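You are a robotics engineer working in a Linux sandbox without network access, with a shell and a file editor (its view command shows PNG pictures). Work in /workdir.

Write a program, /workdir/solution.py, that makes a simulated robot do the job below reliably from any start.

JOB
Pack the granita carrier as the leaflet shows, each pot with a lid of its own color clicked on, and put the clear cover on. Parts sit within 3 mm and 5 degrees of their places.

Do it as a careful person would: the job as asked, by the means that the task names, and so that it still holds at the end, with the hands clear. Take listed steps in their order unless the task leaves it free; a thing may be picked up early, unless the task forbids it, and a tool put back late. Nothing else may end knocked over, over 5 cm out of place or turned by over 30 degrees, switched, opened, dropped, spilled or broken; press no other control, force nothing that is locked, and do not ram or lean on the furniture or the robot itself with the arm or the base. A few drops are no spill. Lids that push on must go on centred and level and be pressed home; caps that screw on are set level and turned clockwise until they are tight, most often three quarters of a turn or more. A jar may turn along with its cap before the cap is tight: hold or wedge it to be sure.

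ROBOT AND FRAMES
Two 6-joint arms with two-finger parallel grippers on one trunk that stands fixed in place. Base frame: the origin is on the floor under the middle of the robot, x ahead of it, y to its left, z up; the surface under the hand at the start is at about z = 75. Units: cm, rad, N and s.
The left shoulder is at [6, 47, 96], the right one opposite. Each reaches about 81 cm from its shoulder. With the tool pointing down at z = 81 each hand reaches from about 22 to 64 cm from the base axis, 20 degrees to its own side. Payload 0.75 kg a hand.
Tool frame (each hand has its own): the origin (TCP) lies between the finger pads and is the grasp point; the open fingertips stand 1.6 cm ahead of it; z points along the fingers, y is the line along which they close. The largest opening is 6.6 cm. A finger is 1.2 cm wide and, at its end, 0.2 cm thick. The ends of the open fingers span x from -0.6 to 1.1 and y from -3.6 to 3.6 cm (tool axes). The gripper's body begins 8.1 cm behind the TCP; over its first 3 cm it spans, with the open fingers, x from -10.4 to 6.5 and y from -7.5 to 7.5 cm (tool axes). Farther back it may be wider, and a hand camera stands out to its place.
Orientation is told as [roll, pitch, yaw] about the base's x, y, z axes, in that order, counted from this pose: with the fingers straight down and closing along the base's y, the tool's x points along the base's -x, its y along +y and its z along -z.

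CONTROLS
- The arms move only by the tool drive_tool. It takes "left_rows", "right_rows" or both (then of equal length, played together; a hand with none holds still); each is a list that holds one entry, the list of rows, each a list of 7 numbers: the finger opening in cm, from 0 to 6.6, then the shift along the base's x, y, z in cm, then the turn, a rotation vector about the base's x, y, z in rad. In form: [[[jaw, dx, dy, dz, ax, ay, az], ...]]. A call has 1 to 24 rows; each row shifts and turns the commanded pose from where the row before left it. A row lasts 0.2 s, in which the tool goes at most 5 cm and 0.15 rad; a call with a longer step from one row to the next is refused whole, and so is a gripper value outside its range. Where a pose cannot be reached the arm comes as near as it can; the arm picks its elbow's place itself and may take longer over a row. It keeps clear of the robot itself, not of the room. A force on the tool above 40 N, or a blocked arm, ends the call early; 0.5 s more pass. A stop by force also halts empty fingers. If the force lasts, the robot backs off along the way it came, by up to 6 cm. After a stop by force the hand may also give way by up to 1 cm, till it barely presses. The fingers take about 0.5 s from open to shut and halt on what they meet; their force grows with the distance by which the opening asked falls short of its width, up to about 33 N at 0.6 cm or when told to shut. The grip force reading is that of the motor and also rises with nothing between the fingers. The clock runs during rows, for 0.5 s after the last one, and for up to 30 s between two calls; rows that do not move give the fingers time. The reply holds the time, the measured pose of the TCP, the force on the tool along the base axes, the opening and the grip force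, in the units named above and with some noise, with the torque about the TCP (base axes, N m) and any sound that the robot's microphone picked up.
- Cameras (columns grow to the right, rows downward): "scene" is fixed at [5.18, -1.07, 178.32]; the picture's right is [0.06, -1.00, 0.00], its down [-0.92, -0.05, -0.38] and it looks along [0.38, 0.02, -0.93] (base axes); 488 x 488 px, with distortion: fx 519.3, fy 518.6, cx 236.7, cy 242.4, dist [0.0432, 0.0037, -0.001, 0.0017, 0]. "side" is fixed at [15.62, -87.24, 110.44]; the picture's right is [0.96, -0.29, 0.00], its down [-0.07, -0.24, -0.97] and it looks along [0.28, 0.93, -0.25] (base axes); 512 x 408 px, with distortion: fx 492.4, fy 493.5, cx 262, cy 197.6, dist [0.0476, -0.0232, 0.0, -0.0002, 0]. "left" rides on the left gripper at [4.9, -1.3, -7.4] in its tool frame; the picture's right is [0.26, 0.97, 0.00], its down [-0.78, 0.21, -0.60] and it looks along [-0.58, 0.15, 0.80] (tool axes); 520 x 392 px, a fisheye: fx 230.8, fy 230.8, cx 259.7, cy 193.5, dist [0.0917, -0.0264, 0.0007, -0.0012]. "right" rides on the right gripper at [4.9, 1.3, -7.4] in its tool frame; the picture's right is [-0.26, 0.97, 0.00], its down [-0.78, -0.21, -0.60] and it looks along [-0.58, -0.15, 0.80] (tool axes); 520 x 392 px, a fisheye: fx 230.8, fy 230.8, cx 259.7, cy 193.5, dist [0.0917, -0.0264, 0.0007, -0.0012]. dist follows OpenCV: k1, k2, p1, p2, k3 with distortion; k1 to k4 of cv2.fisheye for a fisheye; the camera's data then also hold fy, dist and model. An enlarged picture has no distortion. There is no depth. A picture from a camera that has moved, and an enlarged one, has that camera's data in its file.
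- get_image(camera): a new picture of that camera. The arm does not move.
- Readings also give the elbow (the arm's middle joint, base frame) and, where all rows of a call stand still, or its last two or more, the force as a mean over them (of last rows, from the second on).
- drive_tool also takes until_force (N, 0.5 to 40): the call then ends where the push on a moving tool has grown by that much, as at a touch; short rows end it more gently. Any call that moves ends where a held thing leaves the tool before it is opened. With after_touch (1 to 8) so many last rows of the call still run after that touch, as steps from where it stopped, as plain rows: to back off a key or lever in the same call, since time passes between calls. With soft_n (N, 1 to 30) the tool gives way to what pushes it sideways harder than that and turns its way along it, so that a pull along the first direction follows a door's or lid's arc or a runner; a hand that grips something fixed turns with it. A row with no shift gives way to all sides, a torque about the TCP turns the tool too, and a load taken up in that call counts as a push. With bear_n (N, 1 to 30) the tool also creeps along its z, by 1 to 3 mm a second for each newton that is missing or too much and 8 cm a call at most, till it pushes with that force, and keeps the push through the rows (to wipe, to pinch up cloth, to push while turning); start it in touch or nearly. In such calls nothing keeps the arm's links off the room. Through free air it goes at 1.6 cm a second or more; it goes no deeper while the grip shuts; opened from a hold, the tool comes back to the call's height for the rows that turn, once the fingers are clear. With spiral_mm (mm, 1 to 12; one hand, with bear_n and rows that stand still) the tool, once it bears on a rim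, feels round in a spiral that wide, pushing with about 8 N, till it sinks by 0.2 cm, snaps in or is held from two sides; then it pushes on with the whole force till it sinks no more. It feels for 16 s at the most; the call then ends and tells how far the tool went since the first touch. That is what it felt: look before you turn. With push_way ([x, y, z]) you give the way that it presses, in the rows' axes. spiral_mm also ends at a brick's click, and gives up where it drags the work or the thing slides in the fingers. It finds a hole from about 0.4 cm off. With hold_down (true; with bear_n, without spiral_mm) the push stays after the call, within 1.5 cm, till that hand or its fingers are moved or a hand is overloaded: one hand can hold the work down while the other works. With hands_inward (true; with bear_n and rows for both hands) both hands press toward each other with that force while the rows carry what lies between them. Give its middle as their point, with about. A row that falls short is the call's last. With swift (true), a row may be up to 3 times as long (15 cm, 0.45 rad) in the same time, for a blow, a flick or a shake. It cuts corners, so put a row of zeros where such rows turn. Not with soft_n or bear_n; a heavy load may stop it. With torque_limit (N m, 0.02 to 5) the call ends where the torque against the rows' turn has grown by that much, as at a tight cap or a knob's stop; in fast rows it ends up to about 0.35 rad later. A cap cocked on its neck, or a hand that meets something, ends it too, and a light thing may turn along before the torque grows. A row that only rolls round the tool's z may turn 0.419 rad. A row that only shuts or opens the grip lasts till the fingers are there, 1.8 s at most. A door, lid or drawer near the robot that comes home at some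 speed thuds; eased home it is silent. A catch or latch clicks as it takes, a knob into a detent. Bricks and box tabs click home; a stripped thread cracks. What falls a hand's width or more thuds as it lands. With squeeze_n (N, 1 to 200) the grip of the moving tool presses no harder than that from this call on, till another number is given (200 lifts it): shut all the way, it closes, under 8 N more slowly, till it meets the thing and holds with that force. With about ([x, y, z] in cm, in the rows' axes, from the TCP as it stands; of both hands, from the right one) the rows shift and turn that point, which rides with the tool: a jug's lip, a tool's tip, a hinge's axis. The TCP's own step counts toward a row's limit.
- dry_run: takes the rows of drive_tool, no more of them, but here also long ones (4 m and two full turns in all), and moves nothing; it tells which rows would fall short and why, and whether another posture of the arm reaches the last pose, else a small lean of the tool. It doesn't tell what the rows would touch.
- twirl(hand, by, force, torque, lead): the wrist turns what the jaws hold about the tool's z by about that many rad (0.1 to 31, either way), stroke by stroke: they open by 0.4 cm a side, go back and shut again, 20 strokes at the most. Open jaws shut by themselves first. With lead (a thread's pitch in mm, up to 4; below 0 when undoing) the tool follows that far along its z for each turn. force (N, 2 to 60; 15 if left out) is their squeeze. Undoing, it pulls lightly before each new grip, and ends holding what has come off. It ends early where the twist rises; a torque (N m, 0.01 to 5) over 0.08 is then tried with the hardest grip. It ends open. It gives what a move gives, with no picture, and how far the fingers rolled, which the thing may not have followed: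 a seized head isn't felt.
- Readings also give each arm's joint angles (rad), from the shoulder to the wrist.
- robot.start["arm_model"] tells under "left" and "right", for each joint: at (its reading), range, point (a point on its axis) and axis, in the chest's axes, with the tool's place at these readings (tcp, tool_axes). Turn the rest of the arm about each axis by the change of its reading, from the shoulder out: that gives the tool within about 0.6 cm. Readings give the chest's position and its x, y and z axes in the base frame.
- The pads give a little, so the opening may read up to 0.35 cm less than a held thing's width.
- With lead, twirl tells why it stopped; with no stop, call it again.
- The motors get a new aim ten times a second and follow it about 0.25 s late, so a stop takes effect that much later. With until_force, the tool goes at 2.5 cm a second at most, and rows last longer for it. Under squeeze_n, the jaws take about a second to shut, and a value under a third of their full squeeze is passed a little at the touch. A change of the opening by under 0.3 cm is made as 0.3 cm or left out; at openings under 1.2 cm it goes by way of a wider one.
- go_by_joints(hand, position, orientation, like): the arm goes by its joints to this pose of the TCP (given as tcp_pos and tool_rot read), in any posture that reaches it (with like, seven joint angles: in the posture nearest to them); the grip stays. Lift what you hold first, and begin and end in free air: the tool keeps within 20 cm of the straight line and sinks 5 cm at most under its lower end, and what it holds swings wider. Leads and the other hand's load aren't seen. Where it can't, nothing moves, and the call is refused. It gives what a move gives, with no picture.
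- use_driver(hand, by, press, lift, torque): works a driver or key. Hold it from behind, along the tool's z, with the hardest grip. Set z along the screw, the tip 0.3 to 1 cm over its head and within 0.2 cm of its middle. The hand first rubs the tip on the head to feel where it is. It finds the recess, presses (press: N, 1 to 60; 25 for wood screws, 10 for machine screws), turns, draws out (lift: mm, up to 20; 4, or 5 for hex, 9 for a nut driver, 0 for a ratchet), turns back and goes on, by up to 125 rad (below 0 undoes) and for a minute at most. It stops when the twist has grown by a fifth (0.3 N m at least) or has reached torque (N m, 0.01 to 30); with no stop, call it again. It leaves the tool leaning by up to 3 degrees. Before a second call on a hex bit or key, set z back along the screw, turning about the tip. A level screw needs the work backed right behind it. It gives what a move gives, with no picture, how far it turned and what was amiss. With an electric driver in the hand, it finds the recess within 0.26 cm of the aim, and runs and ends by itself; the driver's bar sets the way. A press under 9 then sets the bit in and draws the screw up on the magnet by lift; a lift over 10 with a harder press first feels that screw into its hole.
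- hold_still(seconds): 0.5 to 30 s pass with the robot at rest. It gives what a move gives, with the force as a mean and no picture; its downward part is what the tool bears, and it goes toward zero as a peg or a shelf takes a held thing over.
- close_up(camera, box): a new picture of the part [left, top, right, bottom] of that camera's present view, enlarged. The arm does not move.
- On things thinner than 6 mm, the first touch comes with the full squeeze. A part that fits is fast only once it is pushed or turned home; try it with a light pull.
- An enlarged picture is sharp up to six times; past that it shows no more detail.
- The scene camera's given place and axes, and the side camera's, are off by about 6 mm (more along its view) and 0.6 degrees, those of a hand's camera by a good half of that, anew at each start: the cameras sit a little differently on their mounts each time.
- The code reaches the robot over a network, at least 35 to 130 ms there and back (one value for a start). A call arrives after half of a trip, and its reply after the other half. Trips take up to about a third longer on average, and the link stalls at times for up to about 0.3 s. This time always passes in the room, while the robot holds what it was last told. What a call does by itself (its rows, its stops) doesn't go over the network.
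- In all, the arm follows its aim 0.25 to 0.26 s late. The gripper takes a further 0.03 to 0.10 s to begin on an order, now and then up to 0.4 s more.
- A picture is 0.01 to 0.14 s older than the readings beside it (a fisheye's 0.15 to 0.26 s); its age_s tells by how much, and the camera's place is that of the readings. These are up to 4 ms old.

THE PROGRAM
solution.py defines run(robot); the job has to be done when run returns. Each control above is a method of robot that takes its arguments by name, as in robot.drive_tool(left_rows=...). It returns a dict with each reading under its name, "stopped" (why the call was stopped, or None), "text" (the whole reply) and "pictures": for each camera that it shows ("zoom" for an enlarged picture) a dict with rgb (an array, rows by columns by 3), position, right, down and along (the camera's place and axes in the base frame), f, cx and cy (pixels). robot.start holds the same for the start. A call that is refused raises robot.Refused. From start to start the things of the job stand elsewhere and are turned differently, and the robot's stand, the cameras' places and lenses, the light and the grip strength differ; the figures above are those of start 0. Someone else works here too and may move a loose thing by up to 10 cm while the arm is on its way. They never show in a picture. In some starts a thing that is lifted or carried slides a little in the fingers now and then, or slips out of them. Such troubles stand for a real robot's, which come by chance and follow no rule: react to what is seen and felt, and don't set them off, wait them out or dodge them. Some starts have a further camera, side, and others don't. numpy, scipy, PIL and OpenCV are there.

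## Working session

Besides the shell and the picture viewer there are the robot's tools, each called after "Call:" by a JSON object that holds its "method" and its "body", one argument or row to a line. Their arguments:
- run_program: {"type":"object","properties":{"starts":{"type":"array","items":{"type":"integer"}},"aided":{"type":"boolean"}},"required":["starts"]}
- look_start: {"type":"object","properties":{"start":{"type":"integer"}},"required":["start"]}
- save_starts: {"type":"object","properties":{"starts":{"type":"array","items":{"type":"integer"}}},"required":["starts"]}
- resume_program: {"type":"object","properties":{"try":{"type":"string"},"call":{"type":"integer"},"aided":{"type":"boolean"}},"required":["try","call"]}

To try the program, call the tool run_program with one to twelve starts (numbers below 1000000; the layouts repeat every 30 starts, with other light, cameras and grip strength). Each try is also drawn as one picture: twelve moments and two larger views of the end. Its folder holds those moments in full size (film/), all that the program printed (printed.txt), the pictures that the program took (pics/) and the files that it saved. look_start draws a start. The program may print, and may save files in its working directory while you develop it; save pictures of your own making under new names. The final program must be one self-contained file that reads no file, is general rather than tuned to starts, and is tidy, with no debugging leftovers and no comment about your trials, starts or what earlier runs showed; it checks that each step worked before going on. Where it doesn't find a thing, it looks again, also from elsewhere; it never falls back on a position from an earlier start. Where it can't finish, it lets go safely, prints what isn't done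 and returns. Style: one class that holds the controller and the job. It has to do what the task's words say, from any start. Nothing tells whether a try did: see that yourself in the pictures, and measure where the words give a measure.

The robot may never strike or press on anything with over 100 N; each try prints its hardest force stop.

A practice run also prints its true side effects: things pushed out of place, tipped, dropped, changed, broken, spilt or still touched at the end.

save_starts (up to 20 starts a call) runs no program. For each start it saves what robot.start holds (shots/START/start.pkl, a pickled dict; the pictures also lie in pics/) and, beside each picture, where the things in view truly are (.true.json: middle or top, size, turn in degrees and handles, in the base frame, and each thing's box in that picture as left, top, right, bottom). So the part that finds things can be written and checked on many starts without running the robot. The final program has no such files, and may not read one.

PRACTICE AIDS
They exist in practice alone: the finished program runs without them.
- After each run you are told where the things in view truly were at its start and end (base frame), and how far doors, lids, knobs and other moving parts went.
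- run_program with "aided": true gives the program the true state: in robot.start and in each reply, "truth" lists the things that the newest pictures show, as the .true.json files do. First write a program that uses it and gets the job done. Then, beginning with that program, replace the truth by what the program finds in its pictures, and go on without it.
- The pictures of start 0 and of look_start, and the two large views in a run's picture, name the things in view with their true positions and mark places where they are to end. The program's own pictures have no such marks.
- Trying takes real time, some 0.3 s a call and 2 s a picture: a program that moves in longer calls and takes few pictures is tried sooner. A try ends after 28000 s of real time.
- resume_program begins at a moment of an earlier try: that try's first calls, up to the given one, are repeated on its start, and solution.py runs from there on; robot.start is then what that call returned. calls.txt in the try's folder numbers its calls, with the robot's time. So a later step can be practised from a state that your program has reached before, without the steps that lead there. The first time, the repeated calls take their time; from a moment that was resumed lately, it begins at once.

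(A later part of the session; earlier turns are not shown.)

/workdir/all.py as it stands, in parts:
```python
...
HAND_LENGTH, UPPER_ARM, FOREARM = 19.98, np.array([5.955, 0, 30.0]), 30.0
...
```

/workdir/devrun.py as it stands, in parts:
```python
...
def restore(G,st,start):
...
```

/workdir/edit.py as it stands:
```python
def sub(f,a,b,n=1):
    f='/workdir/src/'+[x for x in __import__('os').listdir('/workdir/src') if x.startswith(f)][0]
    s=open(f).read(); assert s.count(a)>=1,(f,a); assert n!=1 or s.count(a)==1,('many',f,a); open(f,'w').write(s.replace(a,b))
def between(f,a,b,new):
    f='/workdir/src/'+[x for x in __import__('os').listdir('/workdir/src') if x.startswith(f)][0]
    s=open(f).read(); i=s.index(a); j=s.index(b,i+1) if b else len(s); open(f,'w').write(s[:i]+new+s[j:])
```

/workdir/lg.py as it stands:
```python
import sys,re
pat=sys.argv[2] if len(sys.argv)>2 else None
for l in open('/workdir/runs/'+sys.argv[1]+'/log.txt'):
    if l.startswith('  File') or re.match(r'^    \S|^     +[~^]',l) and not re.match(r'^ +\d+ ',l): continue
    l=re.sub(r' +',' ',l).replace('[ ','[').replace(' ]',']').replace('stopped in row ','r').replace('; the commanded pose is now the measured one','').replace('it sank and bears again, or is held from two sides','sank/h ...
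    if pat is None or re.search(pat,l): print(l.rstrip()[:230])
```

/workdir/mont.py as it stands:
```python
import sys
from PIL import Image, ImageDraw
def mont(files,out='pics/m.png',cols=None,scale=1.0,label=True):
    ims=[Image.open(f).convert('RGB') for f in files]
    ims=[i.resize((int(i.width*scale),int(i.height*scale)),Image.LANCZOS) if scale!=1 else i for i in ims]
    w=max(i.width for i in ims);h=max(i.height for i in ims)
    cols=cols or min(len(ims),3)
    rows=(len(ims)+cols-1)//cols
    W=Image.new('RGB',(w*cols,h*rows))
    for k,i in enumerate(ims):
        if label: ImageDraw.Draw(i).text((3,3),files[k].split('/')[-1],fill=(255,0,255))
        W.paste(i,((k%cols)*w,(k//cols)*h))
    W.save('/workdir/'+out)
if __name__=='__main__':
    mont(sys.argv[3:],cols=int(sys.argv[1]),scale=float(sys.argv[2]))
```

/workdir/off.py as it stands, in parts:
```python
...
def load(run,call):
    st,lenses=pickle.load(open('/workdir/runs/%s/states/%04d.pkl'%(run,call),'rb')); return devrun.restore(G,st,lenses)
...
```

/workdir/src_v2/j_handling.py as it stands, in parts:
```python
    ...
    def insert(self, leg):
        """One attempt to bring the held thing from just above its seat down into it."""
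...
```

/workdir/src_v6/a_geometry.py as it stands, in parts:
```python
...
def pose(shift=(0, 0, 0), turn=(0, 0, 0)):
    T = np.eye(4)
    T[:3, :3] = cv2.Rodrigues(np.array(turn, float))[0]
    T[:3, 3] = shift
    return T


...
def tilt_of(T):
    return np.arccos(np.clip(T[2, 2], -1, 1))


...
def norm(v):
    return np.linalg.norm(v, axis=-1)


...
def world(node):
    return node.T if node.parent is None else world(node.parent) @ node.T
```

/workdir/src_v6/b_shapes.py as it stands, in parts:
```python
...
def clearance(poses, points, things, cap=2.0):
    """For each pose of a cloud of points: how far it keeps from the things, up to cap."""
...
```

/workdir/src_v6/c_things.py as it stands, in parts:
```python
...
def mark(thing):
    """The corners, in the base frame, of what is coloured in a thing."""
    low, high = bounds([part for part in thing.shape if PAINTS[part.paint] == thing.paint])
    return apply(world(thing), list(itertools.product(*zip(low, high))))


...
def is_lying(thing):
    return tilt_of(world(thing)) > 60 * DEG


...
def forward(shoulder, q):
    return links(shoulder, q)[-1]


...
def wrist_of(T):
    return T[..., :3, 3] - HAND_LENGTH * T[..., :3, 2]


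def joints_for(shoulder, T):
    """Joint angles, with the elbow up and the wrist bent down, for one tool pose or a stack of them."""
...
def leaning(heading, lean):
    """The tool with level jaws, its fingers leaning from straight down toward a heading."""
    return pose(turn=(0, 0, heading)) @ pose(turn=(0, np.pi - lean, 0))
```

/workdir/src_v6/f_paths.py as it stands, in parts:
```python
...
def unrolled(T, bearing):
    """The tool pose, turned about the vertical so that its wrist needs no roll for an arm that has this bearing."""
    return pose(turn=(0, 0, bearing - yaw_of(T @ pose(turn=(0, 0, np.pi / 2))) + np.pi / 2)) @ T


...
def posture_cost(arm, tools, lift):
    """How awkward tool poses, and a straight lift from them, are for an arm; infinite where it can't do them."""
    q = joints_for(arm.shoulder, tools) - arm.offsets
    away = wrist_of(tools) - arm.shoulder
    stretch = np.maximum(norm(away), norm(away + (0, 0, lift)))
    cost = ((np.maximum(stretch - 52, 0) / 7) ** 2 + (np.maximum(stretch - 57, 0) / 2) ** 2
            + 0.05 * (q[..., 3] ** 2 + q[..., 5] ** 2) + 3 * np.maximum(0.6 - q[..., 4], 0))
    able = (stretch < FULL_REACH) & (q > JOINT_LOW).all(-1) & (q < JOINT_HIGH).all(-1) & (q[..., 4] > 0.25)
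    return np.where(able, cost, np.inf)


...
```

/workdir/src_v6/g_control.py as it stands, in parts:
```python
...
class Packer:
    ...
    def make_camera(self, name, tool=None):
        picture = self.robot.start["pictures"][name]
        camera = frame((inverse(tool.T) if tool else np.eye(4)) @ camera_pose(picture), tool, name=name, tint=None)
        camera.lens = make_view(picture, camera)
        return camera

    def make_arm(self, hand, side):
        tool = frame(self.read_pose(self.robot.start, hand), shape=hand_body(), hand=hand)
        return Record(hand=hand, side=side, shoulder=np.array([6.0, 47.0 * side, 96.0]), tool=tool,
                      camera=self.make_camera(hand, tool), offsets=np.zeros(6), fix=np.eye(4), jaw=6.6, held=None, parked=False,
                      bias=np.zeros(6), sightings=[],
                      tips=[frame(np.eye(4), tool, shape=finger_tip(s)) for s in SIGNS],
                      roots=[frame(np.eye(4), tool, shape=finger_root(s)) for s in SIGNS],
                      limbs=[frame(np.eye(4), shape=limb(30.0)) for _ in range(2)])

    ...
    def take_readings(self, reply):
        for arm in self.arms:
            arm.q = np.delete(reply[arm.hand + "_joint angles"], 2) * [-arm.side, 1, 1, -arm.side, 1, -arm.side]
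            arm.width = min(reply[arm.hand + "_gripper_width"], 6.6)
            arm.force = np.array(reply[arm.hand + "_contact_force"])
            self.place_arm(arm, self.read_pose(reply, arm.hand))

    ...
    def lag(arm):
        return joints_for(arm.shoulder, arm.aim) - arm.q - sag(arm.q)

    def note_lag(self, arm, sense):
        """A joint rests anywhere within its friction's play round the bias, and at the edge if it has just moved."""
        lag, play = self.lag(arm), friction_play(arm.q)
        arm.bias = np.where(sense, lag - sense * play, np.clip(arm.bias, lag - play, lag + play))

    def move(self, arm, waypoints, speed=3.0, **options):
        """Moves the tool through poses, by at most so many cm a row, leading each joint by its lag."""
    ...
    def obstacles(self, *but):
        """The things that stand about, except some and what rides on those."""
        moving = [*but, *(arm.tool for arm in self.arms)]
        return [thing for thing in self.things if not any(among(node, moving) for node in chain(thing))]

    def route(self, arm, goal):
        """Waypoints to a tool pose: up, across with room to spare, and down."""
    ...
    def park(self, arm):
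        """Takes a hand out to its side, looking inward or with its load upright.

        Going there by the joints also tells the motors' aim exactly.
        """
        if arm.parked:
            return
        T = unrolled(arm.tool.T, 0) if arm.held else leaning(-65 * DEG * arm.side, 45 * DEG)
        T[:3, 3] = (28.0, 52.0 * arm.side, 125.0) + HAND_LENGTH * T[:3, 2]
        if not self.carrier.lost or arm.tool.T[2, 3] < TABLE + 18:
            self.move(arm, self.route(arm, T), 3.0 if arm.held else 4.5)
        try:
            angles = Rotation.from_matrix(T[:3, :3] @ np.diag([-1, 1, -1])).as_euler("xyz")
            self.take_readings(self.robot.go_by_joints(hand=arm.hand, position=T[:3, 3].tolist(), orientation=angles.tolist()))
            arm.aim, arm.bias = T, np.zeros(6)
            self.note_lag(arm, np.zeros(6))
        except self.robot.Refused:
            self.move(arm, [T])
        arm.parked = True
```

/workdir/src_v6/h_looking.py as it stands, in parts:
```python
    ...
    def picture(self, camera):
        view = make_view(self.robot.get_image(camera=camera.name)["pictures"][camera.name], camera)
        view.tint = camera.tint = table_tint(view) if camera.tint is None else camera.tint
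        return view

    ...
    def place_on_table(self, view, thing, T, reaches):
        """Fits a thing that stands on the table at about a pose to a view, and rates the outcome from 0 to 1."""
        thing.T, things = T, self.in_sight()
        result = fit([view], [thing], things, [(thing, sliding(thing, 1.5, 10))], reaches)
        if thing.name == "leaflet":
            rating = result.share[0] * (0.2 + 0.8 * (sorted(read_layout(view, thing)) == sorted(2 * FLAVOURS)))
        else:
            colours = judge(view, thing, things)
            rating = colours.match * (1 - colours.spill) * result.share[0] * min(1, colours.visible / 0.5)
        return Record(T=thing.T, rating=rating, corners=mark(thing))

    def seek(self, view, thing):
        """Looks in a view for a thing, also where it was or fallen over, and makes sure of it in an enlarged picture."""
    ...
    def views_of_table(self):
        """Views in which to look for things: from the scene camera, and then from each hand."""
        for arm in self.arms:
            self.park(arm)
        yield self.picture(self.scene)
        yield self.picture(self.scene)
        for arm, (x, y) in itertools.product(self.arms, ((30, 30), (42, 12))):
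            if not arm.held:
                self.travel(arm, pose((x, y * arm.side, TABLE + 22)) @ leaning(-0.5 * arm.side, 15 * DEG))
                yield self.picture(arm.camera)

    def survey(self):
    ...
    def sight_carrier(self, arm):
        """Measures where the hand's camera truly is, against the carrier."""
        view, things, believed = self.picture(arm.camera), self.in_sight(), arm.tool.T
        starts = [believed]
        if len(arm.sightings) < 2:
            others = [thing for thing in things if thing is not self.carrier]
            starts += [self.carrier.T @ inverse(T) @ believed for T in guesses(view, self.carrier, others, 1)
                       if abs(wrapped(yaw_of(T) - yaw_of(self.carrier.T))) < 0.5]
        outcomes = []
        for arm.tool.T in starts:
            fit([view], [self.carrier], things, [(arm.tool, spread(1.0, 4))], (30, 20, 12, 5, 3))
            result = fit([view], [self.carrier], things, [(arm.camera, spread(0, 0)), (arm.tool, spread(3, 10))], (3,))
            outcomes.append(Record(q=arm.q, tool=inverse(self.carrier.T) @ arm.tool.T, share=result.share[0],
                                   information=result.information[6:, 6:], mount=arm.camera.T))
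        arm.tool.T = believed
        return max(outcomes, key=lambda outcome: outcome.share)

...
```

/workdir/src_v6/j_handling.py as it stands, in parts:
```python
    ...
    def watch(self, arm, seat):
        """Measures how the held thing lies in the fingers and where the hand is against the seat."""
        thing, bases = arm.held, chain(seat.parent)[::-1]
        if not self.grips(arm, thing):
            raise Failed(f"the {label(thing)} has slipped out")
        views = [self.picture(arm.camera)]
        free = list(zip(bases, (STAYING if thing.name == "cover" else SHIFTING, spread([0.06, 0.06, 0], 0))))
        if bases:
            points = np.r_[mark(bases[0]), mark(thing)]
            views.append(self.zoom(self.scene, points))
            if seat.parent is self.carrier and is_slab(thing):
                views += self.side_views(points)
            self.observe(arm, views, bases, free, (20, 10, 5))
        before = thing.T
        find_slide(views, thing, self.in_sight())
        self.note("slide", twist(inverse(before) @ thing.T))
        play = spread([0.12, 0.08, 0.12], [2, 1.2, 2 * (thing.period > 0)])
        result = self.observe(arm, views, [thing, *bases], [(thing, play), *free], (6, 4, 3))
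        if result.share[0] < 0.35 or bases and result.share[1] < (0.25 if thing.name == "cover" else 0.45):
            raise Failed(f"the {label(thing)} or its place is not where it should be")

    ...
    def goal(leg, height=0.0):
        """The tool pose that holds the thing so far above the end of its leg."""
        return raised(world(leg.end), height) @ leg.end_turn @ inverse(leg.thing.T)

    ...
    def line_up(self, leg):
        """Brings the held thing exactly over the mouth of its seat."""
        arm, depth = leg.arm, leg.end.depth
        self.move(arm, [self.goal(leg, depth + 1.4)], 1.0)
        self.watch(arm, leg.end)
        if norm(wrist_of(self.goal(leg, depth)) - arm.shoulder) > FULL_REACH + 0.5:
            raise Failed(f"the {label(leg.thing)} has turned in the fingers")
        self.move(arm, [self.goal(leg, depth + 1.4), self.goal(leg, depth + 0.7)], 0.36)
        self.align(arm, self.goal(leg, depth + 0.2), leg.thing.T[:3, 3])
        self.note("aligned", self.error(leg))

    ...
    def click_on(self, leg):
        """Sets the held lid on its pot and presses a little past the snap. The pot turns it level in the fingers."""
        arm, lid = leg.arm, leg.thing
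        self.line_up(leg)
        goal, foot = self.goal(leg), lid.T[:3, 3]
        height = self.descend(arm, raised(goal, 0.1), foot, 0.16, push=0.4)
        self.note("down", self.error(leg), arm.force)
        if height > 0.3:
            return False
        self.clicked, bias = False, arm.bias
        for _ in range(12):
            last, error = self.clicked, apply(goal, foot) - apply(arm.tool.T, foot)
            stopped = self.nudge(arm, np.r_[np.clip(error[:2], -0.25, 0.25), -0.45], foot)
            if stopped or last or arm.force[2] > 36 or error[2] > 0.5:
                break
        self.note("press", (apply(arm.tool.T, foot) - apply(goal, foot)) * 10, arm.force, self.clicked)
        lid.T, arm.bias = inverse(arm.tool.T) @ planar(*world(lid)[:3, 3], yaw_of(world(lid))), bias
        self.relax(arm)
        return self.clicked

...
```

```bash
cd /workdir && python3 lg.py 038_start73 | awk '$1>=595' | head -70
```

```text
 597 slide [-0. 0. -0. 0. 0.77 0.]
 597 obs [112, 113] share [0.97 0.82 0.91] n [61 236 52] fix [1.33 -1.41 0.24 -0.02 0.42 0.12] lid [-0.23 -0.29 0.19 -0.52 -0.31 0.] carri [0.01 0. -0. 0. -0. 0.02] pot [-0.08 0.02 0. 0. -0. -0.] w 5.28
 600 slide [0. 0. -0. -0. -0. 0.]
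 600 obs [114, 115] share [0.94 0.83 0.91] n [51 241 48] fix [1.5 -1.71 -0.01 0.01 0.5 0.2] lid [-0.04 -0.03 -0.02 0.09 -0.12 0.] carri [0.02 -0. -0. 0. -0. 0.02] pot [0.01 0.1 -0. -0. -0. 0.] w 5.28
 606 aligned [-0.31 0.06 8.27 0.29 0.48 -0.29]
 613 down [0.54 0.05 -0.27 -0.45 -0.18 0.13] [5.6 -5.3 2.6]
 625 press [1.47 -0.46 -1.01] [11.4 -2.4 23.1] False
 630 slide [-0.75 0. -0. 0. -0. -0.]
 630 obs [116, 117] share [0.93 0.81 0.92] n [54 229 58] fix [1.55 -1.96 0.88 0.19 0.38 0.24] lid [-0.25 -0.16 0.06 -0.44 0.53 0.] carri [0.02 -0.01 -0. 0. -0. 0.01] pot [-0.12 -0.08 0. 0. -0. -0.] w 5.28
 634 aligned [0.39 0.33 9.64 0.05 0.32 0.52]
 639 down [1.09 -1.56 3.38 -0.77 -0.52 -0.02] [2.7 -0.6 1.2]
 651 press [3.37 -0.04 11.42] [-0.8 -0.7 15.9] False
 656 slide [0. -0. -0. -0. -5.39 0.]
 656 obs [118, 119] share [0.95 0.84 0.78] n [54 228 42] fix [1.16 -1.69 0.31 0.16 0.55 0.23] lid [0.34 0.22 0.03 -0.36 -0.45 -0.] carri [0.02 -0.03 -0. 0. -0. 0.03] pot [-0.17 0.15 -0. 0. -0. 0.] w 5.28
 659 aligned [-0.54 -0.21 9.66 -0.17 -0.14 -0.28]
 667 down [0.75 -0.23 2.12 -0.6 -0.45 0.23] [-9.7 6.2 10.4]
 679 press [0.44 2.89 9.81] [0.2 -4.2 13.7] False
 681 FAILED the green lid did not go into place
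 687 seek carrier False 0.49 [51.38 -3.94] -93.83
 687 PACK step 5 call 687 t 2159
 687 leg green lid left 64.60 13.16 [41.1 0.4 77.11]
 687 FAILED there is no free way for the arm
 687 FAILED there is no free way for the arm
 687 FAILED there is no free way for the arm
 687 FAILED there is no free way for the arm
 687 FAILED there is no free way for the arm
 687 FAILED there is no free way for the arm
 687 FAILED there is no free way for the arm
 690 slide [-0.75 -0. -1.5 -0. -1.54 -0.]
 690 obs [120] share [0.97] n [35] fix [0. 0. 0. 0. -0. -0.] lid [0.2 -0.14 0.78 0.22 -2.51 0.] w 5.28
 702 END t 2233
```

```bash
cd /workdir && ls runs/038_start65/pics | head -12; python3 mont.py 2 1 $(ls runs/038_start65/pics/*scene.png | head -2)
```

```text
000_left.json
000_left.png
000_right.json
000_right.png
000_scene.json
000_scene.png
000_side.json
000_side.png
004_zoom.json
004_zoom.png
006_zoom.json
006_zoom.png
```

View /workdir/pics/m.png

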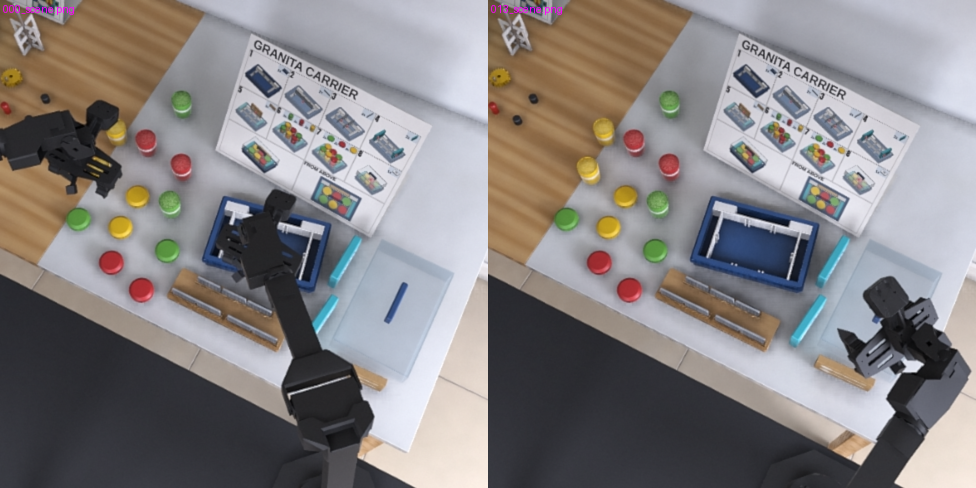

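```bash
cd /workdir && cat off.py | head -60; cat > t50.py <<'E'
import pickle,numpy as np,devrun,os
os.chdir('/tmp'); G=devrun.load(); globals().update({k:v for k,v in G.items() if not k.startswith('__')})
np.set_printoptions(precision=2,suppress=True,linewidth=200)
st,l=pickle.load(open('/workdir/runs/038_start73/states/0687.pkl','rb')); P=devrun.restore(G,st,l)
arm=P.arms[0]; print(arm.q,arm.tool.T,arm.parked)
T = unrolled(arm.tool.T, 0); T[:3, 3] = (28.0, 52.0 * arm.side, 125.0) + HAND_LENGTH * T[:3, 2]
print(T,joints_for(arm.shoulder,T))
try: print(P.route(arm,T))
except Exception as e: print(e)
E
python3 t50.py
```

```text
"""offline: load a saved state"""
import os,sys,glob,pickle,time
import devrun, numpy as np
src=''.join(open(f).read() for f in sorted(glob.glob('/workdir/src/*.py'))); G={'__name__':'program'}; exec(compile(src,'all.py','exec'),G); open('/workdir/all.py','w').write(src); globals().update({k:v for k,v in G.items() if k[0]!='_'})
np.set_printoptions(precision=2,suppress=True,linewidth=200)
def load(run,call):
    st,lenses=pickle.load(open('/workdir/runs/%s/states/%04d.pkl'%(run,call),'rb')); return devrun.restore(G,st,lenses)
import json
def pic(run,call,camera):
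    f=glob.glob('/workdir/runs/%s/pics/%03d_*.json'%(run,call))[0]; p=json.load(open(f)); p['rgb']=cv2.imread(f[:-4]+'png')[:,:,::-1].copy()
    v=make_view(p,camera); v.tint=camera.tint; return v
class Drawer(devrun.Dbg):
    def __init__(s): s.G=G; s.n=0; os.makedirs('dbg',exist_ok=True)
def sheet(ims,cols):
    h=max(i.shape[0] for i in ims); w=max(i.shape[1] for i in ims); W=np.zeros(((len(ims)+cols-1)//cols*h,cols*w,3),np.uint8)
    for k,i in enumerate(ims): W[k//cols*h:k//cols*h+i.shape[0],k%cols*w:k%cols*w+i.shape[1]]=i
    cv2.imwrite('/workdir/pics/m.png',W)
def drawn(view,things,targets,scale=1):
    D=Drawer(); return cv2.imread('dbg/%03d.jpg'%D.draw(view,things,targets,'',scale))
[-0.5  -0.69  2.23 -0.86 -1.83  1.93] [[  0.01  -0.99   0.13  22.61]
 [  0.6    0.11   0.79  55.16]
 [ -0.8    0.07   0.6  136.2 ]
 [  0.     0.     0.     1.  ]] True
[[  0.6    0.     0.8   43.99]
 [  0.06   1.    -0.04  51.15]
 [ -0.8    0.07   0.6  136.95]
 [  0.     0.     0.     1.  ]] [ 0.22 -0.44  2.03 -2.8   0.71  2.8 ]
there is no free way for the arm
```

```bash
cd /workdir && python3 - <<'E'
import pickle,numpy as np
np.set_printoptions(precision=2,suppress=True,linewidth=200)
c=pickle.load(open('runs/038_start73/calls.pkl','rb'))
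for i in range(678,690):
    n,k,r=c[i]
    print(i+1,n,{a:(np.array(b[0]).shape if a.endswith('rows') else b) for a,b in k.items()},r.get('left_tcp_pos'),r.get('left_tool_rot'),r.get('left_joint angles'),r.get('stopped'))
print(c[682][2]['text'][:600])
E
```

```text
679 drive_tool {'left_rows': (2, 7)} [51.11, -9.3, 83.07] [0.244, -1.105, -1.197] [0.885, 1.0, 0.0, 1.112, 2.745, 0.094, -2.887] None
680 drive_tool {'left_rows': (2, 7)} [51.07, -9.26, 83.09] [0.239, -1.107, -1.196] [0.885, 0.997, 0.0, 1.117, 2.735, 0.101, -2.875] None
681 drive_tool {'left_rows': (3, 7)} [51.06, -9.19, 83.45] [0.248, -1.1, -1.202] [0.885, 0.986, 0.0, 1.121, 2.698, 0.087, -2.843] None
682 drive_tool {'left_rows': (24, 7)} [49.04, 30.86, 116.47] [0.264, -1.128, -0.606] [0.386, -0.267, 0.0, 1.895, 2.967, -0.374, -3.074] None
683 drive_tool {'left_rows': (8, 7)} [48.63, 33.79, 116.38] [0.27, -1.129, -0.548] [0.333, -0.309, 0.0, 1.939, 2.936, -0.375, -3.042] None
684 drive_tool {'left_rows': (24, 7)} [21.96, 54.91, 136.27] [3.009, -0.888, -1.555] [0.504, -0.689, 0.0, 2.232, 0.86, -1.824, -1.925] None
685 drive_tool {'left_rows': (1, 7)} [21.92, 54.96, 136.22] [3.006, -0.89, -1.546] [0.504, -0.689, 0.0, 2.232, 0.862, -1.827, -1.929] None
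686 get_image {'camera': 'scene'} None None None None
687 close_up {'camera': 'scene', 'box': [174, 156, 351, 333]} None None None None
688 drive_tool {'left_rows': (24, 7)} [21.85, 54.99, 136.11] [3.004, -0.892, -1.545] [0.504, -0.691, 0.0, 2.234, 0.864, -1.829, -1.929] None
689 drive_tool {'left_rows': (17, 7)} [21.84, 55.08, 136.13] [3.002, -0.892, -1.538] [0.499, -0.691, 0.0, 2.236, 0.864, -1.829, -1.93] None
690 get_image {'camera': 'left'} None None None None
time: 1099.5
left_tcp_pos: [48.63, 33.79, 116.38]
left_tool_rot: [0.27, -1.129, -0.548]
left_contact_force: [11.3, -1.8, 2.6]
left_ft_torque: [-0.2, -0.2, -0.05]
left_gripper_width: 5.28
left_gripper_force: 33.5
left_joint angles: [0.333, -0.309, 0.0, 1.939, 2.936, -0.375, -3.042]
left_elbow: [2.69, 48.11, 126.39]
left hand out of reach, approached as far as the arm can: row 2 (row 2: joint 6 at its end (1 is at the shoulder); short by 3.3 cm and 0.035 rad)
right_tcp_pos: [33.91, -39.2, 110.42]
right_tool_rot: [0.017, -0.777, 1.12]
right_contact_force: [0.4, 0.3, -0.3]
right_ft_torque: [-0.02,
```

```bash
cd /workdir && cat > t51.py <<'E'
import pickle,numpy as np,glob,re,sys
np.set_printoptions(precision=2,suppress=True,linewidth=200)
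for d in sorted(glob.glob('runs/%s_*'%sys.argv[1])):
    try: c=pickle.load(open(d+'/calls.pkl','rb'))
    except: continue
    L=open(d+'/log.txt').read().split('\n'); down=None; leg=None; out=[]
    for l in L:
        w=l.split()
        if len(w)<2 or not w[0].isdigit(): continue
        if w[1]=='leg': leg=w
        if w[1]=='down': down=int(w[0])
        if w[1]=='press':
            n=int(w[0]); hand=leg[4]; r=c[n-1][2]
            out.append('%s%d q%.2f n%d F%d%s'%(hand[0],float(leg[5]),c[down-1][2][hand+'_joint angles'][5],n-down,r[hand+'_contact_force'][2],'' if 'True' in l else '!'))
    print(d[-2:],' | '.join(out))
E
python3 t51.py 038; python3 t51.py 037 | head -12
```

```text
65 
66 r22 q0.81 n7 F22 | r30 q1.12 n6 F23 | r22 q0.80 n9 F23 | r37 q1.15 n7 F23 | r22 q0.88 n9 F23 | r22 q0.70 n8 F21
67 r30 q1.09 n5 F22 | r22 q1.17 n5 F25 | r15 q0.93 n7 F23 | r45 q1.51 n5 F23 | r22 q0.80 n8 F23 | l37 q0.69 n11 F22
68 l37 q0.68 n12 F15 | l30 q0.75 n12 F23 | l30 q0.70 n10 F20 | l22 q0.95 n8 F22 | l22 q0.84 n9 F21 | l15 q0.97 n8 F21
69 r30 q1.41 n6 F21 | r22 q0.76 n8 F21 | r30 q1.32 n5 F23 | r22 q0.93 n10 F21 | r15 q0.84 n8 F24 | r22 q0.75 n8 F24
70 
71 l45 q0.45 n12 F20 | l37 q0.50 n11 F25 | l37 q0.49 n12 F21 | l30 q0.80 n10 F20 | l30 q0.55 n9 F19 | l22 q0.73 n9 F23
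72 r30 q0.86 n9 F23 | r15 q1.02 n8 F22 | r37 q0.67 n12 F19 | l37 q0.56 n10 F20 | l37 q0.73 n11 F18 | l22 q0.91 n9 F21
73 l52 q0.24 n12 F23! | l52 q0.06 n12 F15! | l52 q0.06 n12 F13!
74 r22 q0.82 n10 F20 | l37 q0.63 n12 F20 | l37 q0.64 n11 F20 | l30 q0.67 n8 F19 | l30 q0.87 n8 F22 | l22 q0.84 n8 F21
75 r30 q0.68 n8 F20 | r30 q0.59 n10 F23 | r37 q1.36 n5 F19 | l37 q0.83 n11 F22 | l37 q0.66 n11 F19 | l30 q0.85 n10 F21
76 r37 q0.86 n7 F23 | r30 q0.76 n6 F20 | r30 q0.83 n12 F18! | r30 q0.73 n11 F22 | r30 q0.60 n8 F23 | r45 q0.61 n9 F19 | l37 q0.70 n11 F19
21 r30 q0.79 n12 F20 | l45 q0.43 n10 F21 | l45 q0.49 n12 F22 | l37 q0.67 n10 F17 | l30 q0.77 n12 F20 | l22 q0.95 n10 F22
```

```bash
cd /workdir && python3 - <<'E'
import pickle,numpy as np
np.set_printoptions(precision=2,suppress=True,linewidth=200)
c=pickle.load(open('runs/038_start73/calls.pkl','rb'))
for i in range(611,628):
    n,k,r=c[i]
    print(i+1,np.array(k['left_rows'][0]).sum(0)[1:] if 'left_rows' in k else n,r.get('left_tcp_pos'),r.get('left_tool_rot'),r.get('left_joint angles',[0]*7)[4:],r.get('left_contact_force'))
E
```

```text
612 [ 0.18  0.44 -0.4   0.   -0.    0.  ] [51.55, -9.99, 82.98] [0.165, -0.935, -1.145] [0.185, 0.248, -0.333] [3.8, -3.7, 3.7]
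613 [-0.34 -0.2  -0.13  0.   -0.    0.  ] [51.52, -9.92, 82.76] [0.166, -0.937, -1.14] [0.178, 0.239, -0.323] [5.6, -5.3, 2.6]
614 [ 0.28 -0.27  0.16  0.   -0.    0.  ] [51.66, -10.08, 82.77] [0.164, -0.932, -1.14] [0.161, 0.258, -0.305] [-15.9, 18.5, 4.8]
615 [-0.18  0.16  0.21  0.   -0.    0.  ] [51.65, -10.08, 82.74] [0.166, -0.936, -1.14] [0.159, 0.25, -0.304] [14.7, -16.4, -0.8]
616 [-0.1   0.06  0.15  0.   -0.    0.  ] [51.53, -9.98, 82.76] [0.165, -0.934, -1.138] [0.159, 0.244, -0.304] [16.5, -16.7, -1.9]
617 [-0.23  0.22 -1.64  0.   -0.    0.  ] [51.54, -10.03, 82.71] [0.175, -0.96, -1.141] [0.182, 0.199, -0.325] [10.6, -10.8, 6.0]
618 [-0.17  0.16 -0.72  0.   -0.    0.  ] [51.52, -10.0, 82.7] [0.181, -0.977, -1.148] [0.222, 0.168, -0.363] [12.9, -11.6, 6.6]
619 [-0.19  0.18 -0.86  0.   -0.    0.  ] [51.52, -10.02, 82.67] [0.187, -0.988, -1.15] [0.239, 0.148, -0.38] [10.2, -7.2, 10.8]
620 [-0.16  0.12 -0.36  0.   -0.    0.  ] [51.48, -10.0, 82.66] [0.188, -0.995, -1.152] [0.25, 0.131, -0.391] [12.6, -9.4, 11.2]
621 [-0.14  0.13 -0.45  0.   -0.    0.  ] [51.44, -9.95, 82.64] [0.194, -1.004, -1.155] [0.284, 0.113, -0.424] [12.7, -9.7, 11.3]
622 [-0.13  0.08 -0.45  0.   -0.    0.  ] [51.42, -9.92, 82.62] [0.197, -1.01, -1.157] [0.326, 0.099, -0.468] [11.7, -6.5, 12.0]
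623 [-0.11  0.07 -0.45  0.   -0.    0.  ] [51.42, -9.92, 82.6] [0.199, -1.014, -1.157] [0.337, 0.094, -0.476] [7.0, -2.0, 16.2]
624 [-0.12  0.07 -0.45  0.   -0.    0.  ] [51.45, -9.91, 82.6] [0.199, -1.019, -1.157] [0.372, 0.086, -0.511] [12.6, -3.6, 20.0]
625 [-0.15  0.07 -0.45  0.   -0.    0.  ] [51.45, -9.87, 82.61] [0.195, -1.023, -1.152] [0.407, 0.079, -0.543] [11.4, -2.4, 23.1]
626 [ 1.84 -1.18  6.71 -0.09 -0.07  0.01] [51.5, -9.83, 82.78] [0.202, -1.026, -1.157] [0.407, 0.075, -0.545] [-6.8, 3.1, 0.7]
627 [-0.18 -0.04  2.67 -0.01 -0.01 -0.  ] [51.5, -9.92, 84.53] [0.209, -1.032, -1.161] [0.255, 0.094, -0.391] [14.4, -10.5, -10.0]
628 [-0.01  0.27  0.27  0.01  0.01 -0.02] [51.21, -9.86, 84.88] [0.195, -1.024, -1.176] [0.492, 0.115, -0.641] [11.8, -9.9, -10.2]
```

```bash
cd /workdir && python3 lg.py 038_start66 | awk '$1>=160 && $1<=375' | grep -v "side \|slide\|seek" | cut -c1-200
```

```text
 162 gripped [-0. 0.01 0.03] 0.29
 167 obs [26, 27, 28] share [0.91 0.89] n [73 910] fix [0.91 0.33 -0.13 -0.27 0.06 -0.12] short [-0.1 -0.52 0.06 -0.02 0.62 -0.42] carri [0.09 0.07 -0. -0. 0. 0.] w 0.29
 171 obs [29, 30, 31] share [0.94 0.89] n [72 918] fix [0.8 0.4 0.15 -0.23 0.08 -0.17] short [0.22 -0.18 -0.04 -0.08 -0.25 -0.31] carri [0.08 0.06 0. -0. 0. 0.01] w 0.29
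 174 aligned [0.46 0.34 34.73 -0.29 0.31 0.61]
 185 down [-1.08 1.41 16.01 0.46 -0.36 0.99] [-2.2 0.5 13.5]
 188 obs [32, 33, 34] share [0.95 0.86] n [62 856] fix [0.48 -0.34 0.38 -0.02 0.26 -0.05] short [-1.28 -0.01 0.94 -0.04 0.27 -0.14] carri [0.07 0.05 -0. -0. 0. 0.02] w 0.29
 188 part way [-5.51 0.02 1.15 5.84 0.19]
 193 obs [35, 36, 37] share [0.97 0.91] n [77 933] fix [1.07 0.43 0.05 -0.23 -0.1 -0.17] short [-0.12 0.04 -0.34 0.09 -0.17 0.12] carri [0.02 -0.02 0. -0. -0. 0.12] w 0.29
 197 aligned [-0.39 0.39 34.24 -0.41 0.62 0.55]
 213 down [1.21 0.77 9.01 0.53 -0.6 0.72] [12.9 9.7 12.6]
 216 obs [38, 39, 40] share [0.47 0.87] n [27 848] fix [1.01 -0.11 0.35 -0.09 -0.21 -0.16] short [-0.23 -0.29 0.6 -0.11 -1.25 -0.69] carri [0.03 0.04 0. -0. 0. 0.02] w 0.29
 216 part way [-5.57 0.01 0.64 5.91 0.01]
 220 obs [] share [0.86] n [484] fix [0.7 0.27 -0.07 -0.21 -0.18 -0.1] carri [0.01 0. 0. 0. 0. 0.] w 0.97
 221 RESULT [-0.31 0.19 8.93 -0. -0. -0.05] [3.4 10.5 1.7 4.9 2.8 8.2 4. 8.9 3.1 19.4]
 221 show [41, 42, 43]
 234 pressed [0.21 1.42 6.66] [14. 12.7 14.8]
 238 obs [] share [0.91] n [555] fix [0.74 0.48 -0.16 -0.17 -0.13 -0.17] carri [-0.8 -0.1 0. 0. 0. -0.13] w 2.98
 239 RESULT [-0.47 0.18 9.47 -1.91 -0.19 -0.26] [6.2 9. 6.9 5.9 7.4 9.5 6.4 12.3 2.7 21.8]
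 239 show [44, 45, 46]
 253 pressed [0.12 0.87 -3.79] [11.4 11.2 11.7]
 257 obs [] share [0.9] n [554] fix [0.93 0.4 0.03 -0.19 -0.12 -0.2] carri [0.01 0.04 0. 0. 0. -0.02] w 3.00
 258 RESULT [-0.77 0.41 20.65 4.43 -0.54 -0.32] [21.2 9.9 20.3 5.4 26.4 10.6 35.1 11.2 45.6 20.6]
 258 show [47, 48, 49]
 271 pressed [-16.48 -14.5 5.67] [-6.4 -4.9 6.3]
 275 obs [] share [0.94] n [585] fix [0.53 1.18 -0.06 -0.39 -0.06 -0.25] carri [-0.02 -0.01 0. -0. 0. 0.01] w 3.00
 276 RESULT [-0.3 0.34 20.22 5.2 0.03 0.21] [12.1 19.5 2. 6. 3.1 11.7 7.7 13.5 12.7 20.2]
 276 show [50, 51, 52]
 276 PACK step 1 call 276 t 1127
 276 leg short divider right 15.00 4.54 [52.9 -11.13 76.]
 278 obs [] share [0.93 1.] n [265 9] fix [0.06 -0.02 0. -0.18 -0.05 -0.] carri [-0.43 -0.99 0. -0. 0. 0.08] short [-0.39 0.01 0. 2.56 0. -0.02] w 2.39
 280 obs [] share [0.93 0.71] n [217 5] fix [-0.01 -0.01 -0.08 -0.02 -0.06 -0.] carri [-0.13 0.24 0. -0. 0. -0.03] short [-1.61 -0.04 -0. 3.1 0. 0.01] w 2.39
 283 gripped [-3.93 2.75 1.] 0.00
 283 FAILED the fingers did not close on the short divider
 289 PACK step 1 call 289 t 1182
 289 leg short divider right 0.00 5.71 [52.9 -11.13 76.]
 291 obs [] share [0.96 0.97] n [303 34] fix [0.05 0.01 -0.12 -0.04 -0.1 0.] carri [0.12 -0.76 0. -0. 0. 0.09] short [2.62 0.1 -0.01 -6.12 0. -0.53] w 2.39
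 293 obs [] share [0.91 0.94] n [266 63] fix [0.01 -0.01 0.45 -0.04 -0.19 -0.] carri [-0.19 -0.13 -0. -0. 0. 0.01] short [0.54 0.22 -0. -0.15 0. -0.15] w 2.39
 299 gripped [-0.02 0.07 -0.12] 0.29
 304 obs [53, 54, 55] share [0.97 0.9] n [63 903] fix [0.76 0.58 -0.35 -0.3 -0.01 -0.18] short [1.7 -0.66 -0.5 0.1 -3.92 -0.95] carri [0.07 0.07 0. 0. 0. -0.01] w 0.29
 308 obs [56, 57, 58] share [0.99 0.92] n [90 882] fix [-2.43 -1.85 -0.69 -0.21 -0.11 -0.18] short [0.12 -0.02 -0.69 0.01 0.29 0.35] carri [0.06 0.03 -0. -0. 0. 0.03] w 0.29
 308 FAILED the short divider has turned in the fingers
 312 PACK step 1 call 312 t 1302
 312 leg short divider right 14.40 7.75 [52.9 -11.13 76.]
 317 obs [59, 60, 61] share [0.94 0.92] n [60 961] fix [0.89 -0.11 -0.24 -0.32 0.05 -0.24] short [-0.09 0.05 0.2 -0.28 -0.25 -0.09] carri [0.06 0.06 -0. -0. 0. 0.] w 0.29
 321 obs [62, 63, 64] share [0.98 0.92] n [60 963] fix [0.86 -0.16 -0.19 -0.26 -0.03 -0.12] short [0.14 -0.04 -0.08 -0.01 0.01 -0.02] carri [0.06 0.03 -0. -0. 0. 0.02] w 0.29
 326 aligned [-0.44 0.19 34.5 -0.45 0.27 -0.2]
 341 down [0.19 0.43 -0.74 0.16 -0.17 0.17] [-3.6 -1.9 8.9]
 345 obs [] share [0.94] n [629] fix [1.02 -0.16 -0.03 -0.23 -0.01 -0.16] carri [-0.04 -0.04 0. -0. 0. 0.04] w 0.97
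 346 RESULT [-0.22 -0. -0.19 -0.77 0.08 0.07] [15.1 -0.4 42. -0.2 15.1 0.1 3. 8.9 0.7 17.8]
 346 show [65, 66, 67]
 346 PACK step 1 call 346 t 1389
 350 show [68]
 350 REVIEW [0.93 0.98 1.] [29.94 -10.97 9.86 -172.41 -62.73 56.34]
 350 PACK step 2 call 350 t 1397
 350 leg freezer pack right 0.00 4.53 [53.76 -24.3 76.]
 352 obs [69] share [0.85] n [40] fix [0.1 -0.09 0.23 0.02 0.1 0.01] freez [-1.58 1.41 -0. -0. -0. -1.55] w 3.76
 354 obs [70] share [1.] n [63] fix [-0.02 0.03 0.35 -0.14 -0.08 -0.01] freez [0.29 -0.52 -0. 0. 0. 0.89] w 3.76
 360 gripped [0.02 -0.02 -0.06] 1.73
 365 obs [71, 72, 73] share [0.91 0.92] n [139 1059] fix [0.82 0.44 -0.04 -0.06 -0.18 -0.09] freez [0.04 0.25 0.38 0.1 -0.6 0.82] carri [0.01 0.03 0. 0. 0. 0.] w 1.73
 369 obs [74, 75, 76] share [0.87 0.94] n [145 983] fix [0.59 0.56 0.04 -0.12 -0.14 -0.16] freez [-0.09 -0.93 0.03 -0.93 0.08 -0.16] carri [0. 0.03 0. 0. -0. -0.01] w 1.73
 372 aligned [0.26 -0.12 35.79 -0.12 0.07 -0.]
```

```bash
cd /workdir && python3 - <<'E'
from edit import *
# wrist safety
sub('g_','''camera=self.make_camera(hand, tool), offsets=np.zeros(6), fix=np.eye(4), jaw=6.6, held=None, parked=False,
                      bias=np.zeros(6), sightings=[],''','''senses=np.array([-side, 1, 1, -side, 1, -side]), camera=self.make_camera(hand, tool),
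                      offsets=np.zeros(6), fix=np.eye(4), bias=np.zeros(6), jaw=6.6, held=None, parked=False, sightings=[],''')
sub('g_','''            arm.q = np.delete(reply[arm.hand + "_joint angles"], 2) * [-arm.side, 1, 1, -arm.side, 1, -arm.side]
''','''            arm.q = np.delete(reply[arm.hand + "_joint angles"], 2) * arm.senses
            if arm.q[4] < 0:
                arm.q = joints_for(arm.shoulder, forward(arm.shoulder, arm.q))
''')
sub('g_','''        return joints_for(arm.shoulder, arm.aim) - arm.q - sag(arm.q)''','''        return np.clip(joints_for(arm.shoulder, arm.aim) - arm.q - sag(arm.q), -0.3, 0.3)''')
sub('g_','''        arm.bias = np.where(sense, lag - sense * play, np.clip(arm.bias, lag - play, lag + play))''','''        arm.bias = np.where(sense, lag - sense * play, np.clip(arm.bias, lag - play, lag + play)).clip(-0.06, 0.06)''')
sub('g_','''            self.take_readings(self.robot.go_by_joints(hand=arm.hand, position=T[:3, 3].tolist(), orientation=angles.tolist()))
''','''            like = np.insert(joints_for(arm.shoulder, T) * arm.senses, 2, 0)
            self.take_readings(self.robot.go_by_joints(hand=arm.hand, position=T[:3, 3].tolist(),
                                                       orientation=angles.tolist(), like=like.tolist()))
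''')
sub('f_','''+ 0.05 * (q[..., 3] ** 2 + q[..., 5] ** 2) + 3 * np.maximum(0.6 - q[..., 4], 0))
    able = (stretch < FULL_REACH) & (q > JOINT_LOW).all(-1) & (q < JOINT_HIGH).all(-1) & (q[..., 4] > 0.25)
    return np.where(able, cost, np.inf)''','''+ 0.05 * (q[..., 3] ** 2 + q[..., 5] ** 2) + np.interp(q[..., 4], (0.25, 0.42, 0.6), (3, 0.55, 0)))
    able = (stretch < FULL_REACH) & (q > JOINT_LOW).all(-1) & (q < JOINT_HIGH).all(-1) & (q[..., 4] > 0.25)
    return np.where(able & (tools[..., 2, 2] < -np.cos(70 * DEG)), cost, np.inf)''')
sub('c_','''    return tilt_of(world(thing)) > 60 * DEG''','''    return thing.name == "pot" and tilt_of(world(thing)) > 60 * DEG''')
sub('j_','''        if norm(wrist_of(self.goal(leg, depth)) - arm.shoulder) > FULL_REACH + 0.5:''','''        mouth = self.goal(leg, depth)
        if norm(wrist_of(mouth) - arm.shoulder) > FULL_REACH + 0.5 or joints_for(arm.shoulder, mouth)[4] < 0.18:''')
sub('j_','''        for _ in range(12):
            last, error''','''        for _ in range(24):
            last, error''')
sub('j_','''        before = thing.T
''','''        before = thing.T  # dev
''')
sub('h_',''', mount=arm.camera.T))''','''))''')
sub('h_','''        yield self.picture(self.scene)
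        yield self.picture(self.scene)
''','''        yield self.picture(self.scene)
        for arm in self.arms:
            if not arm.held:
                self.move(arm, [pose((20, 57 * arm.side, 108)) @ leaning(0, 0)], 4.5)
                arm.parked = False
        yield self.picture(self.scene)
''')
sub('h_','''            rating = colours.match * (1 - colours.spill) * result.share[0] * min(1, colours.visible / 0.5)
''','''            rating = colours.match * (1 - colours.spill) * result.share[0] * min(1, colours.visible / 0.5)
        if thing.name == "cover" and clearance(self.carrier.T, self.carrier.points, [thing])[0] < -2:
            rating = 0
''')
E
grep -n "bias" src/*.py | wc -l; python3 - <<'E'
import glob,json,numpy as np
P=[]
for f in sorted(glob.glob('/workdir/runs/*/pics/000_scene.json')):
    P.append(json.load(open(f))['position'])
P=np.array(P); print(len(P),P.min(0),P.max(0))
E
```

```text
13
73 [-12.65 -33.54 178.32] [ 68.17  22.65 227.87]
```

```bash
cd /workdir && python3 - <<'E'
from edit import *
sub('h_','''        if thing.name == "cover" and clearance(self.carrier.T, self.carrier.points, [thing])[0] < -2:
            rating = 0
        return Record(T=thing.T, rating=rating, corners=mark(thing))''','''        overlap = any(clearance(world(other), other.points, [thing])[0] < -1.8 for other in self.obstacles(thing))
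        return Record(T=thing.T, rating=0 if overlap else rating, corners=mark(thing))''')
E
python3 lg.py 038_start67 | awk '$1>=575 && $1<=625' | grep -v "side \|slide\|seek" | cut -c1-200; echo; python3 lg.py 038_start72 | awk '$1>=685 && $1<=730' | grep -v "side \|slide" | cut -c1-200; echo;  python3 lg.py 038_start76 | awk '$1>=392 && $1<=440' | grep -v "side \|slide" | cut -c1-200
```

```text
 578 obs [103, 104] share [0.94 0.95] n [48 369] fix [2.27 0.51 0.48 -0.14 0.17 -0.02] pot [0.81 -0.19 -0.26 0.02 -0.39 -0.] carri [0.01 0.02 0. -0. -0. -0.01] w 4.54
 588 down [0.05 -0.4 1.66 -0.28 0.03 0.7] [5.1 3.4 1.9]
 590 PACK step 4 call 590 t 1986
 590 leg green pot left 75.00 15.00 [30.4 13.2 75.]
 595 obs [105] share [0.96] n [27] fix [0.05 -0.08 -0.28 0.17 0.17 -0.] pot [-0.79 1.3 -0. -0. -0. 0.] w 6.59
 597 obs [106] share [0.98] n [44] fix [0.07 -0.06 -0.04 -0.02 -0.03 -0.] pot [-1.09 0.9 0. 0. 0. 0.] w 6.59
 603 gripped [0.1 0.02 -0.04] 4.55
 604 FAILED there is no free way for the arm
 609 PACK step 4 call 609 t 2054
 609 leg green pot left 75.00 10.29 [46.4 2. 75.]
 612 obs [107] share [0.93] n [41] fix [0. 0. 0. -0. 0. 0.] pot [-0.25 -0.18 -0.19 0.07 0.51 0.] w 4.55
 620 PACK step 4 call 620 t 2087
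 620 leg green pot right 22.50 5.72 [45.7 -9.03 76.]
 624 obs [108] share [0.9] n [38] fix [0.19 0.08 0.12 -0.02 0.01 -0.] pot [1.74 -2.84 -0. 0. 0. 0.] w 6.59

 685 centred [-0.23 -0.48 -0.97]
 687 PACK step 5 call 687 t 2223
 690 show [123]
 690 REVIEW [0.89 0.96] [6.11 1.84 1.]
 690 leg red lid right 30.00 9.62 [53.09 -9.71 80.85]
 693 obs [124] share [1.] n [34] fix [-0.01 -0.02 0.08 0.05 -0.02 -0.] lid [0.11 0.24 -0. -0. 0. 0.] w 6.59
 695 obs [125] share [0.97] n [37] fix [0.04 0.07 0.91 0.01 0.03 -0.] lid [-0.69 -1.16 -0. -0. -0. 0.] w 6.59
 704 seek carrier False 0.52 [56.68 -3.39] -85.40
 704 PACK step 5 call 704 t 2249
 705 show [126]
 705 REVIEW [0.9 0.96] [6.11 1.84 1.]
 705 leg red lid left 22.50 10.93 [43.2 0.4 75.]
 707 obs [127] share [1.] n [38] fix [-0.06 -0.11 0.15 -0.02 0.02 0.01] lid [0.96 1.75 0. 0. -0. -0.] w 6.59
 709 obs [128] share [1.] n [40] fix [-0.02 -0. 0.24 -0.04 0. 0.] lid [0.27 0.04 -0. 0. -0. -0.] w 6.59
 714 gripped [0.04 -0.03 0.01] 5.27
 717 obs [129] share [0.95] n [39] fix [0. -0. 0. -0. 0. 0.] lid [-0.34 -0.3 0.03 -0.01 0.08 -0.] w 5.27
 725 PACK step 5 call 725 t 2288
 728 show [130]
 728 REVIEW [0.9 0.96] [6.11 1.84 1.]
 728 leg red lid right 15.00 9.23 [53.09 -9.71 80.85]
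 730 obs [131] share [1.] n [38] fix [0.02 0.03 0.41 0. -0.01 0.] lid [-0.12 -0.51 -0. -0. 0. -0.] w 6.59

 396 PACK step 4 call 396 t 1560
 396 leg green pot right 52.50 12.99 [60.45 -14.6 76.]
 401 obs [80] share [1.] n [40] fix [0. -0. 1.41 0.01 0.12 -0.] pot [0.01 -0.05 -0. 0. 0. 0.] w 6.59
 403 obs [81] share [0.94] n [46] fix [0.04 0.02 1.19 -0.06 0.16 0.] pot [0.4 -0.53 -0. 0. 0. -0.] w 6.59
 410 seek carrier False 0.81 [58.37 -8.66] -88.24
 410 PACK step 4 call 410 t 1618
 410 leg green pot right 75.00 20.56 [38.4 -26.8 75.]
 413 obs [82] share [0.9] n [26] fix [-0.03 -0.01 1.54 -0.05 0.11 0.] pot [-0.3 0.46 -0. 0. 0. -0.] w 6.59
 415 obs [83] share [0.96] n [44] fix [0.04 0.03 1.85 0.21 0.08 0.01] pot [0.66 -0.55 -0. 0. -0. -0.] w 6.59
 420 gripped [-0.21 0.02 -0.01] 4.49
 423 obs [84] share [0.87] n [39] fix [0. -0. -0. 0. 0. -0.] pot [-0.35 -0.46 -0.11 -0.73 0.29 0.] w 4.49
 432 PACK step 4 call 432 t 1664
 432 leg green pot right 30.00 13.03 [60.45 -14.59 76.]
 434 obs [85] share [1.] n [44] fix [-0.02 0.02 -0.15 0.06 0.07 0.] pot [0.34 0.11 0. 0. -0. -0.] w 6.59
 436 obs [86] share [0.96] n [43] fix [0.01 0.01 -0.49 0.09 0.12 0.] pot [0. -0.24 0. 0. -0. -0.] w 6.59
```

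```bash
cd /workdir && cat > t52.py <<'E'
import pickle,numpy as np,sys
np.set_printoptions(precision=2,suppress=True,linewidth=200)
c=pickle.load(open('runs/%s/calls.pkl'%sys.argv[1],'rb'))
for i in range(int(sys.argv[2])-1,int(sys.argv[3])):
    n,k,r=c[i]; h='left' if 'left_rows' in k else 'right'
    if n=='drive_tool': print(i+1,h[0],len(k[h+'_rows'][0]),np.array(k[h+'_rows'][0]).sum(0)[1:4],r[h+'_tcp_pos'],r[h+'_tool_rot'],r[h+'_contact_force'],r[h+'_gripper_width'],r['stopped'] or '', 'REACH' if 'reach' in r['text'] else '')
    else: print(i+1,n)
E
python3 t52.py 038_start72 692 700; python3 t52.py 038_start76 400 407
```

```text
692 r 3 [ 0.71  1.62 -5.66] [34.8, 14.34, 82.41] [-0.056, -0.513, 1.122] [1.5, 3.8, 2.6] 6.59  
693 get_image
694 r 4 [-0.46 -0.18 -3.66] [34.56, 13.88, 78.82] [-0.059, -0.49, 1.133] [-2.5, -5.8, 3.3] 6.59  
695 get_image
696 r 2 [ 0.18  0.47 -0.26] [34.77, 14.33, 78.48] [-0.061, -0.494, 1.135] [-9.8, -23.4, 3.5] 6.59  
697 r 2 [-0.07 -0.13  0.22] [34.76, 14.33, 78.47] [-0.061, -0.494, 1.135] [0.2, -0.5, 1.8] 6.59  
698 r 2 [-0.02 -0.04  0.11] [34.75, 14.32, 78.46] [-0.061, -0.494, 1.135] [1.2, 2.2, -0.5] 6.59  
699 r 3 [0. 0. 0.] [34.74, 14.31, 78.44] [-0.061, -0.492, 1.134] [1.6, 2.4, -0.6] 6.59  
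700 r 21 [ -0.92 -54.15  30.99] [33.89, -39.49, 110.65] [-0.052, -0.745, 1.216] [-6.1, 3.1, -6.1] 6.59  
400 r 4 [ 0.57  1.47 -7.5 ] [35.39, 16.49, 85.46] [-0.012, -0.894, 0.681] [-5.4, -17.9, 4.9] 6.59  
401 get_image
402 r 4 [-0.32 -0.01 -3.41] [35.2, 16.46, 82.01] [-0.017, -0.888, 0.682] [-4.6, -14.6, 5.3] 6.59  
403 get_image
404 r 2 [ 0.03  0.38 -0.24] [35.14, 16.92, 81.81] [-0.01, -0.892, 0.681] [-5.8, -21.7, 4.8] 6.59  
405 r 2 [ 0.34 -0.3   0.27] [35.21, 16.87, 81.79] [-0.014, -0.892, 0.682] [3.3, 9.8, -0.8] 6.59  
406 r 3 [0. 0. 0.] [35.21, 16.86, 81.76] [-0.014, -0.89, 0.682] [1.0, 10.3, -1.2] 6.59  
407 r 22 [ -1.76 -56.59  27.95] [33.56, -39.37, 110.43] [-0.003, -0.785, 1.129] [-6.2, 3.2, -6.1] 6.59  
```

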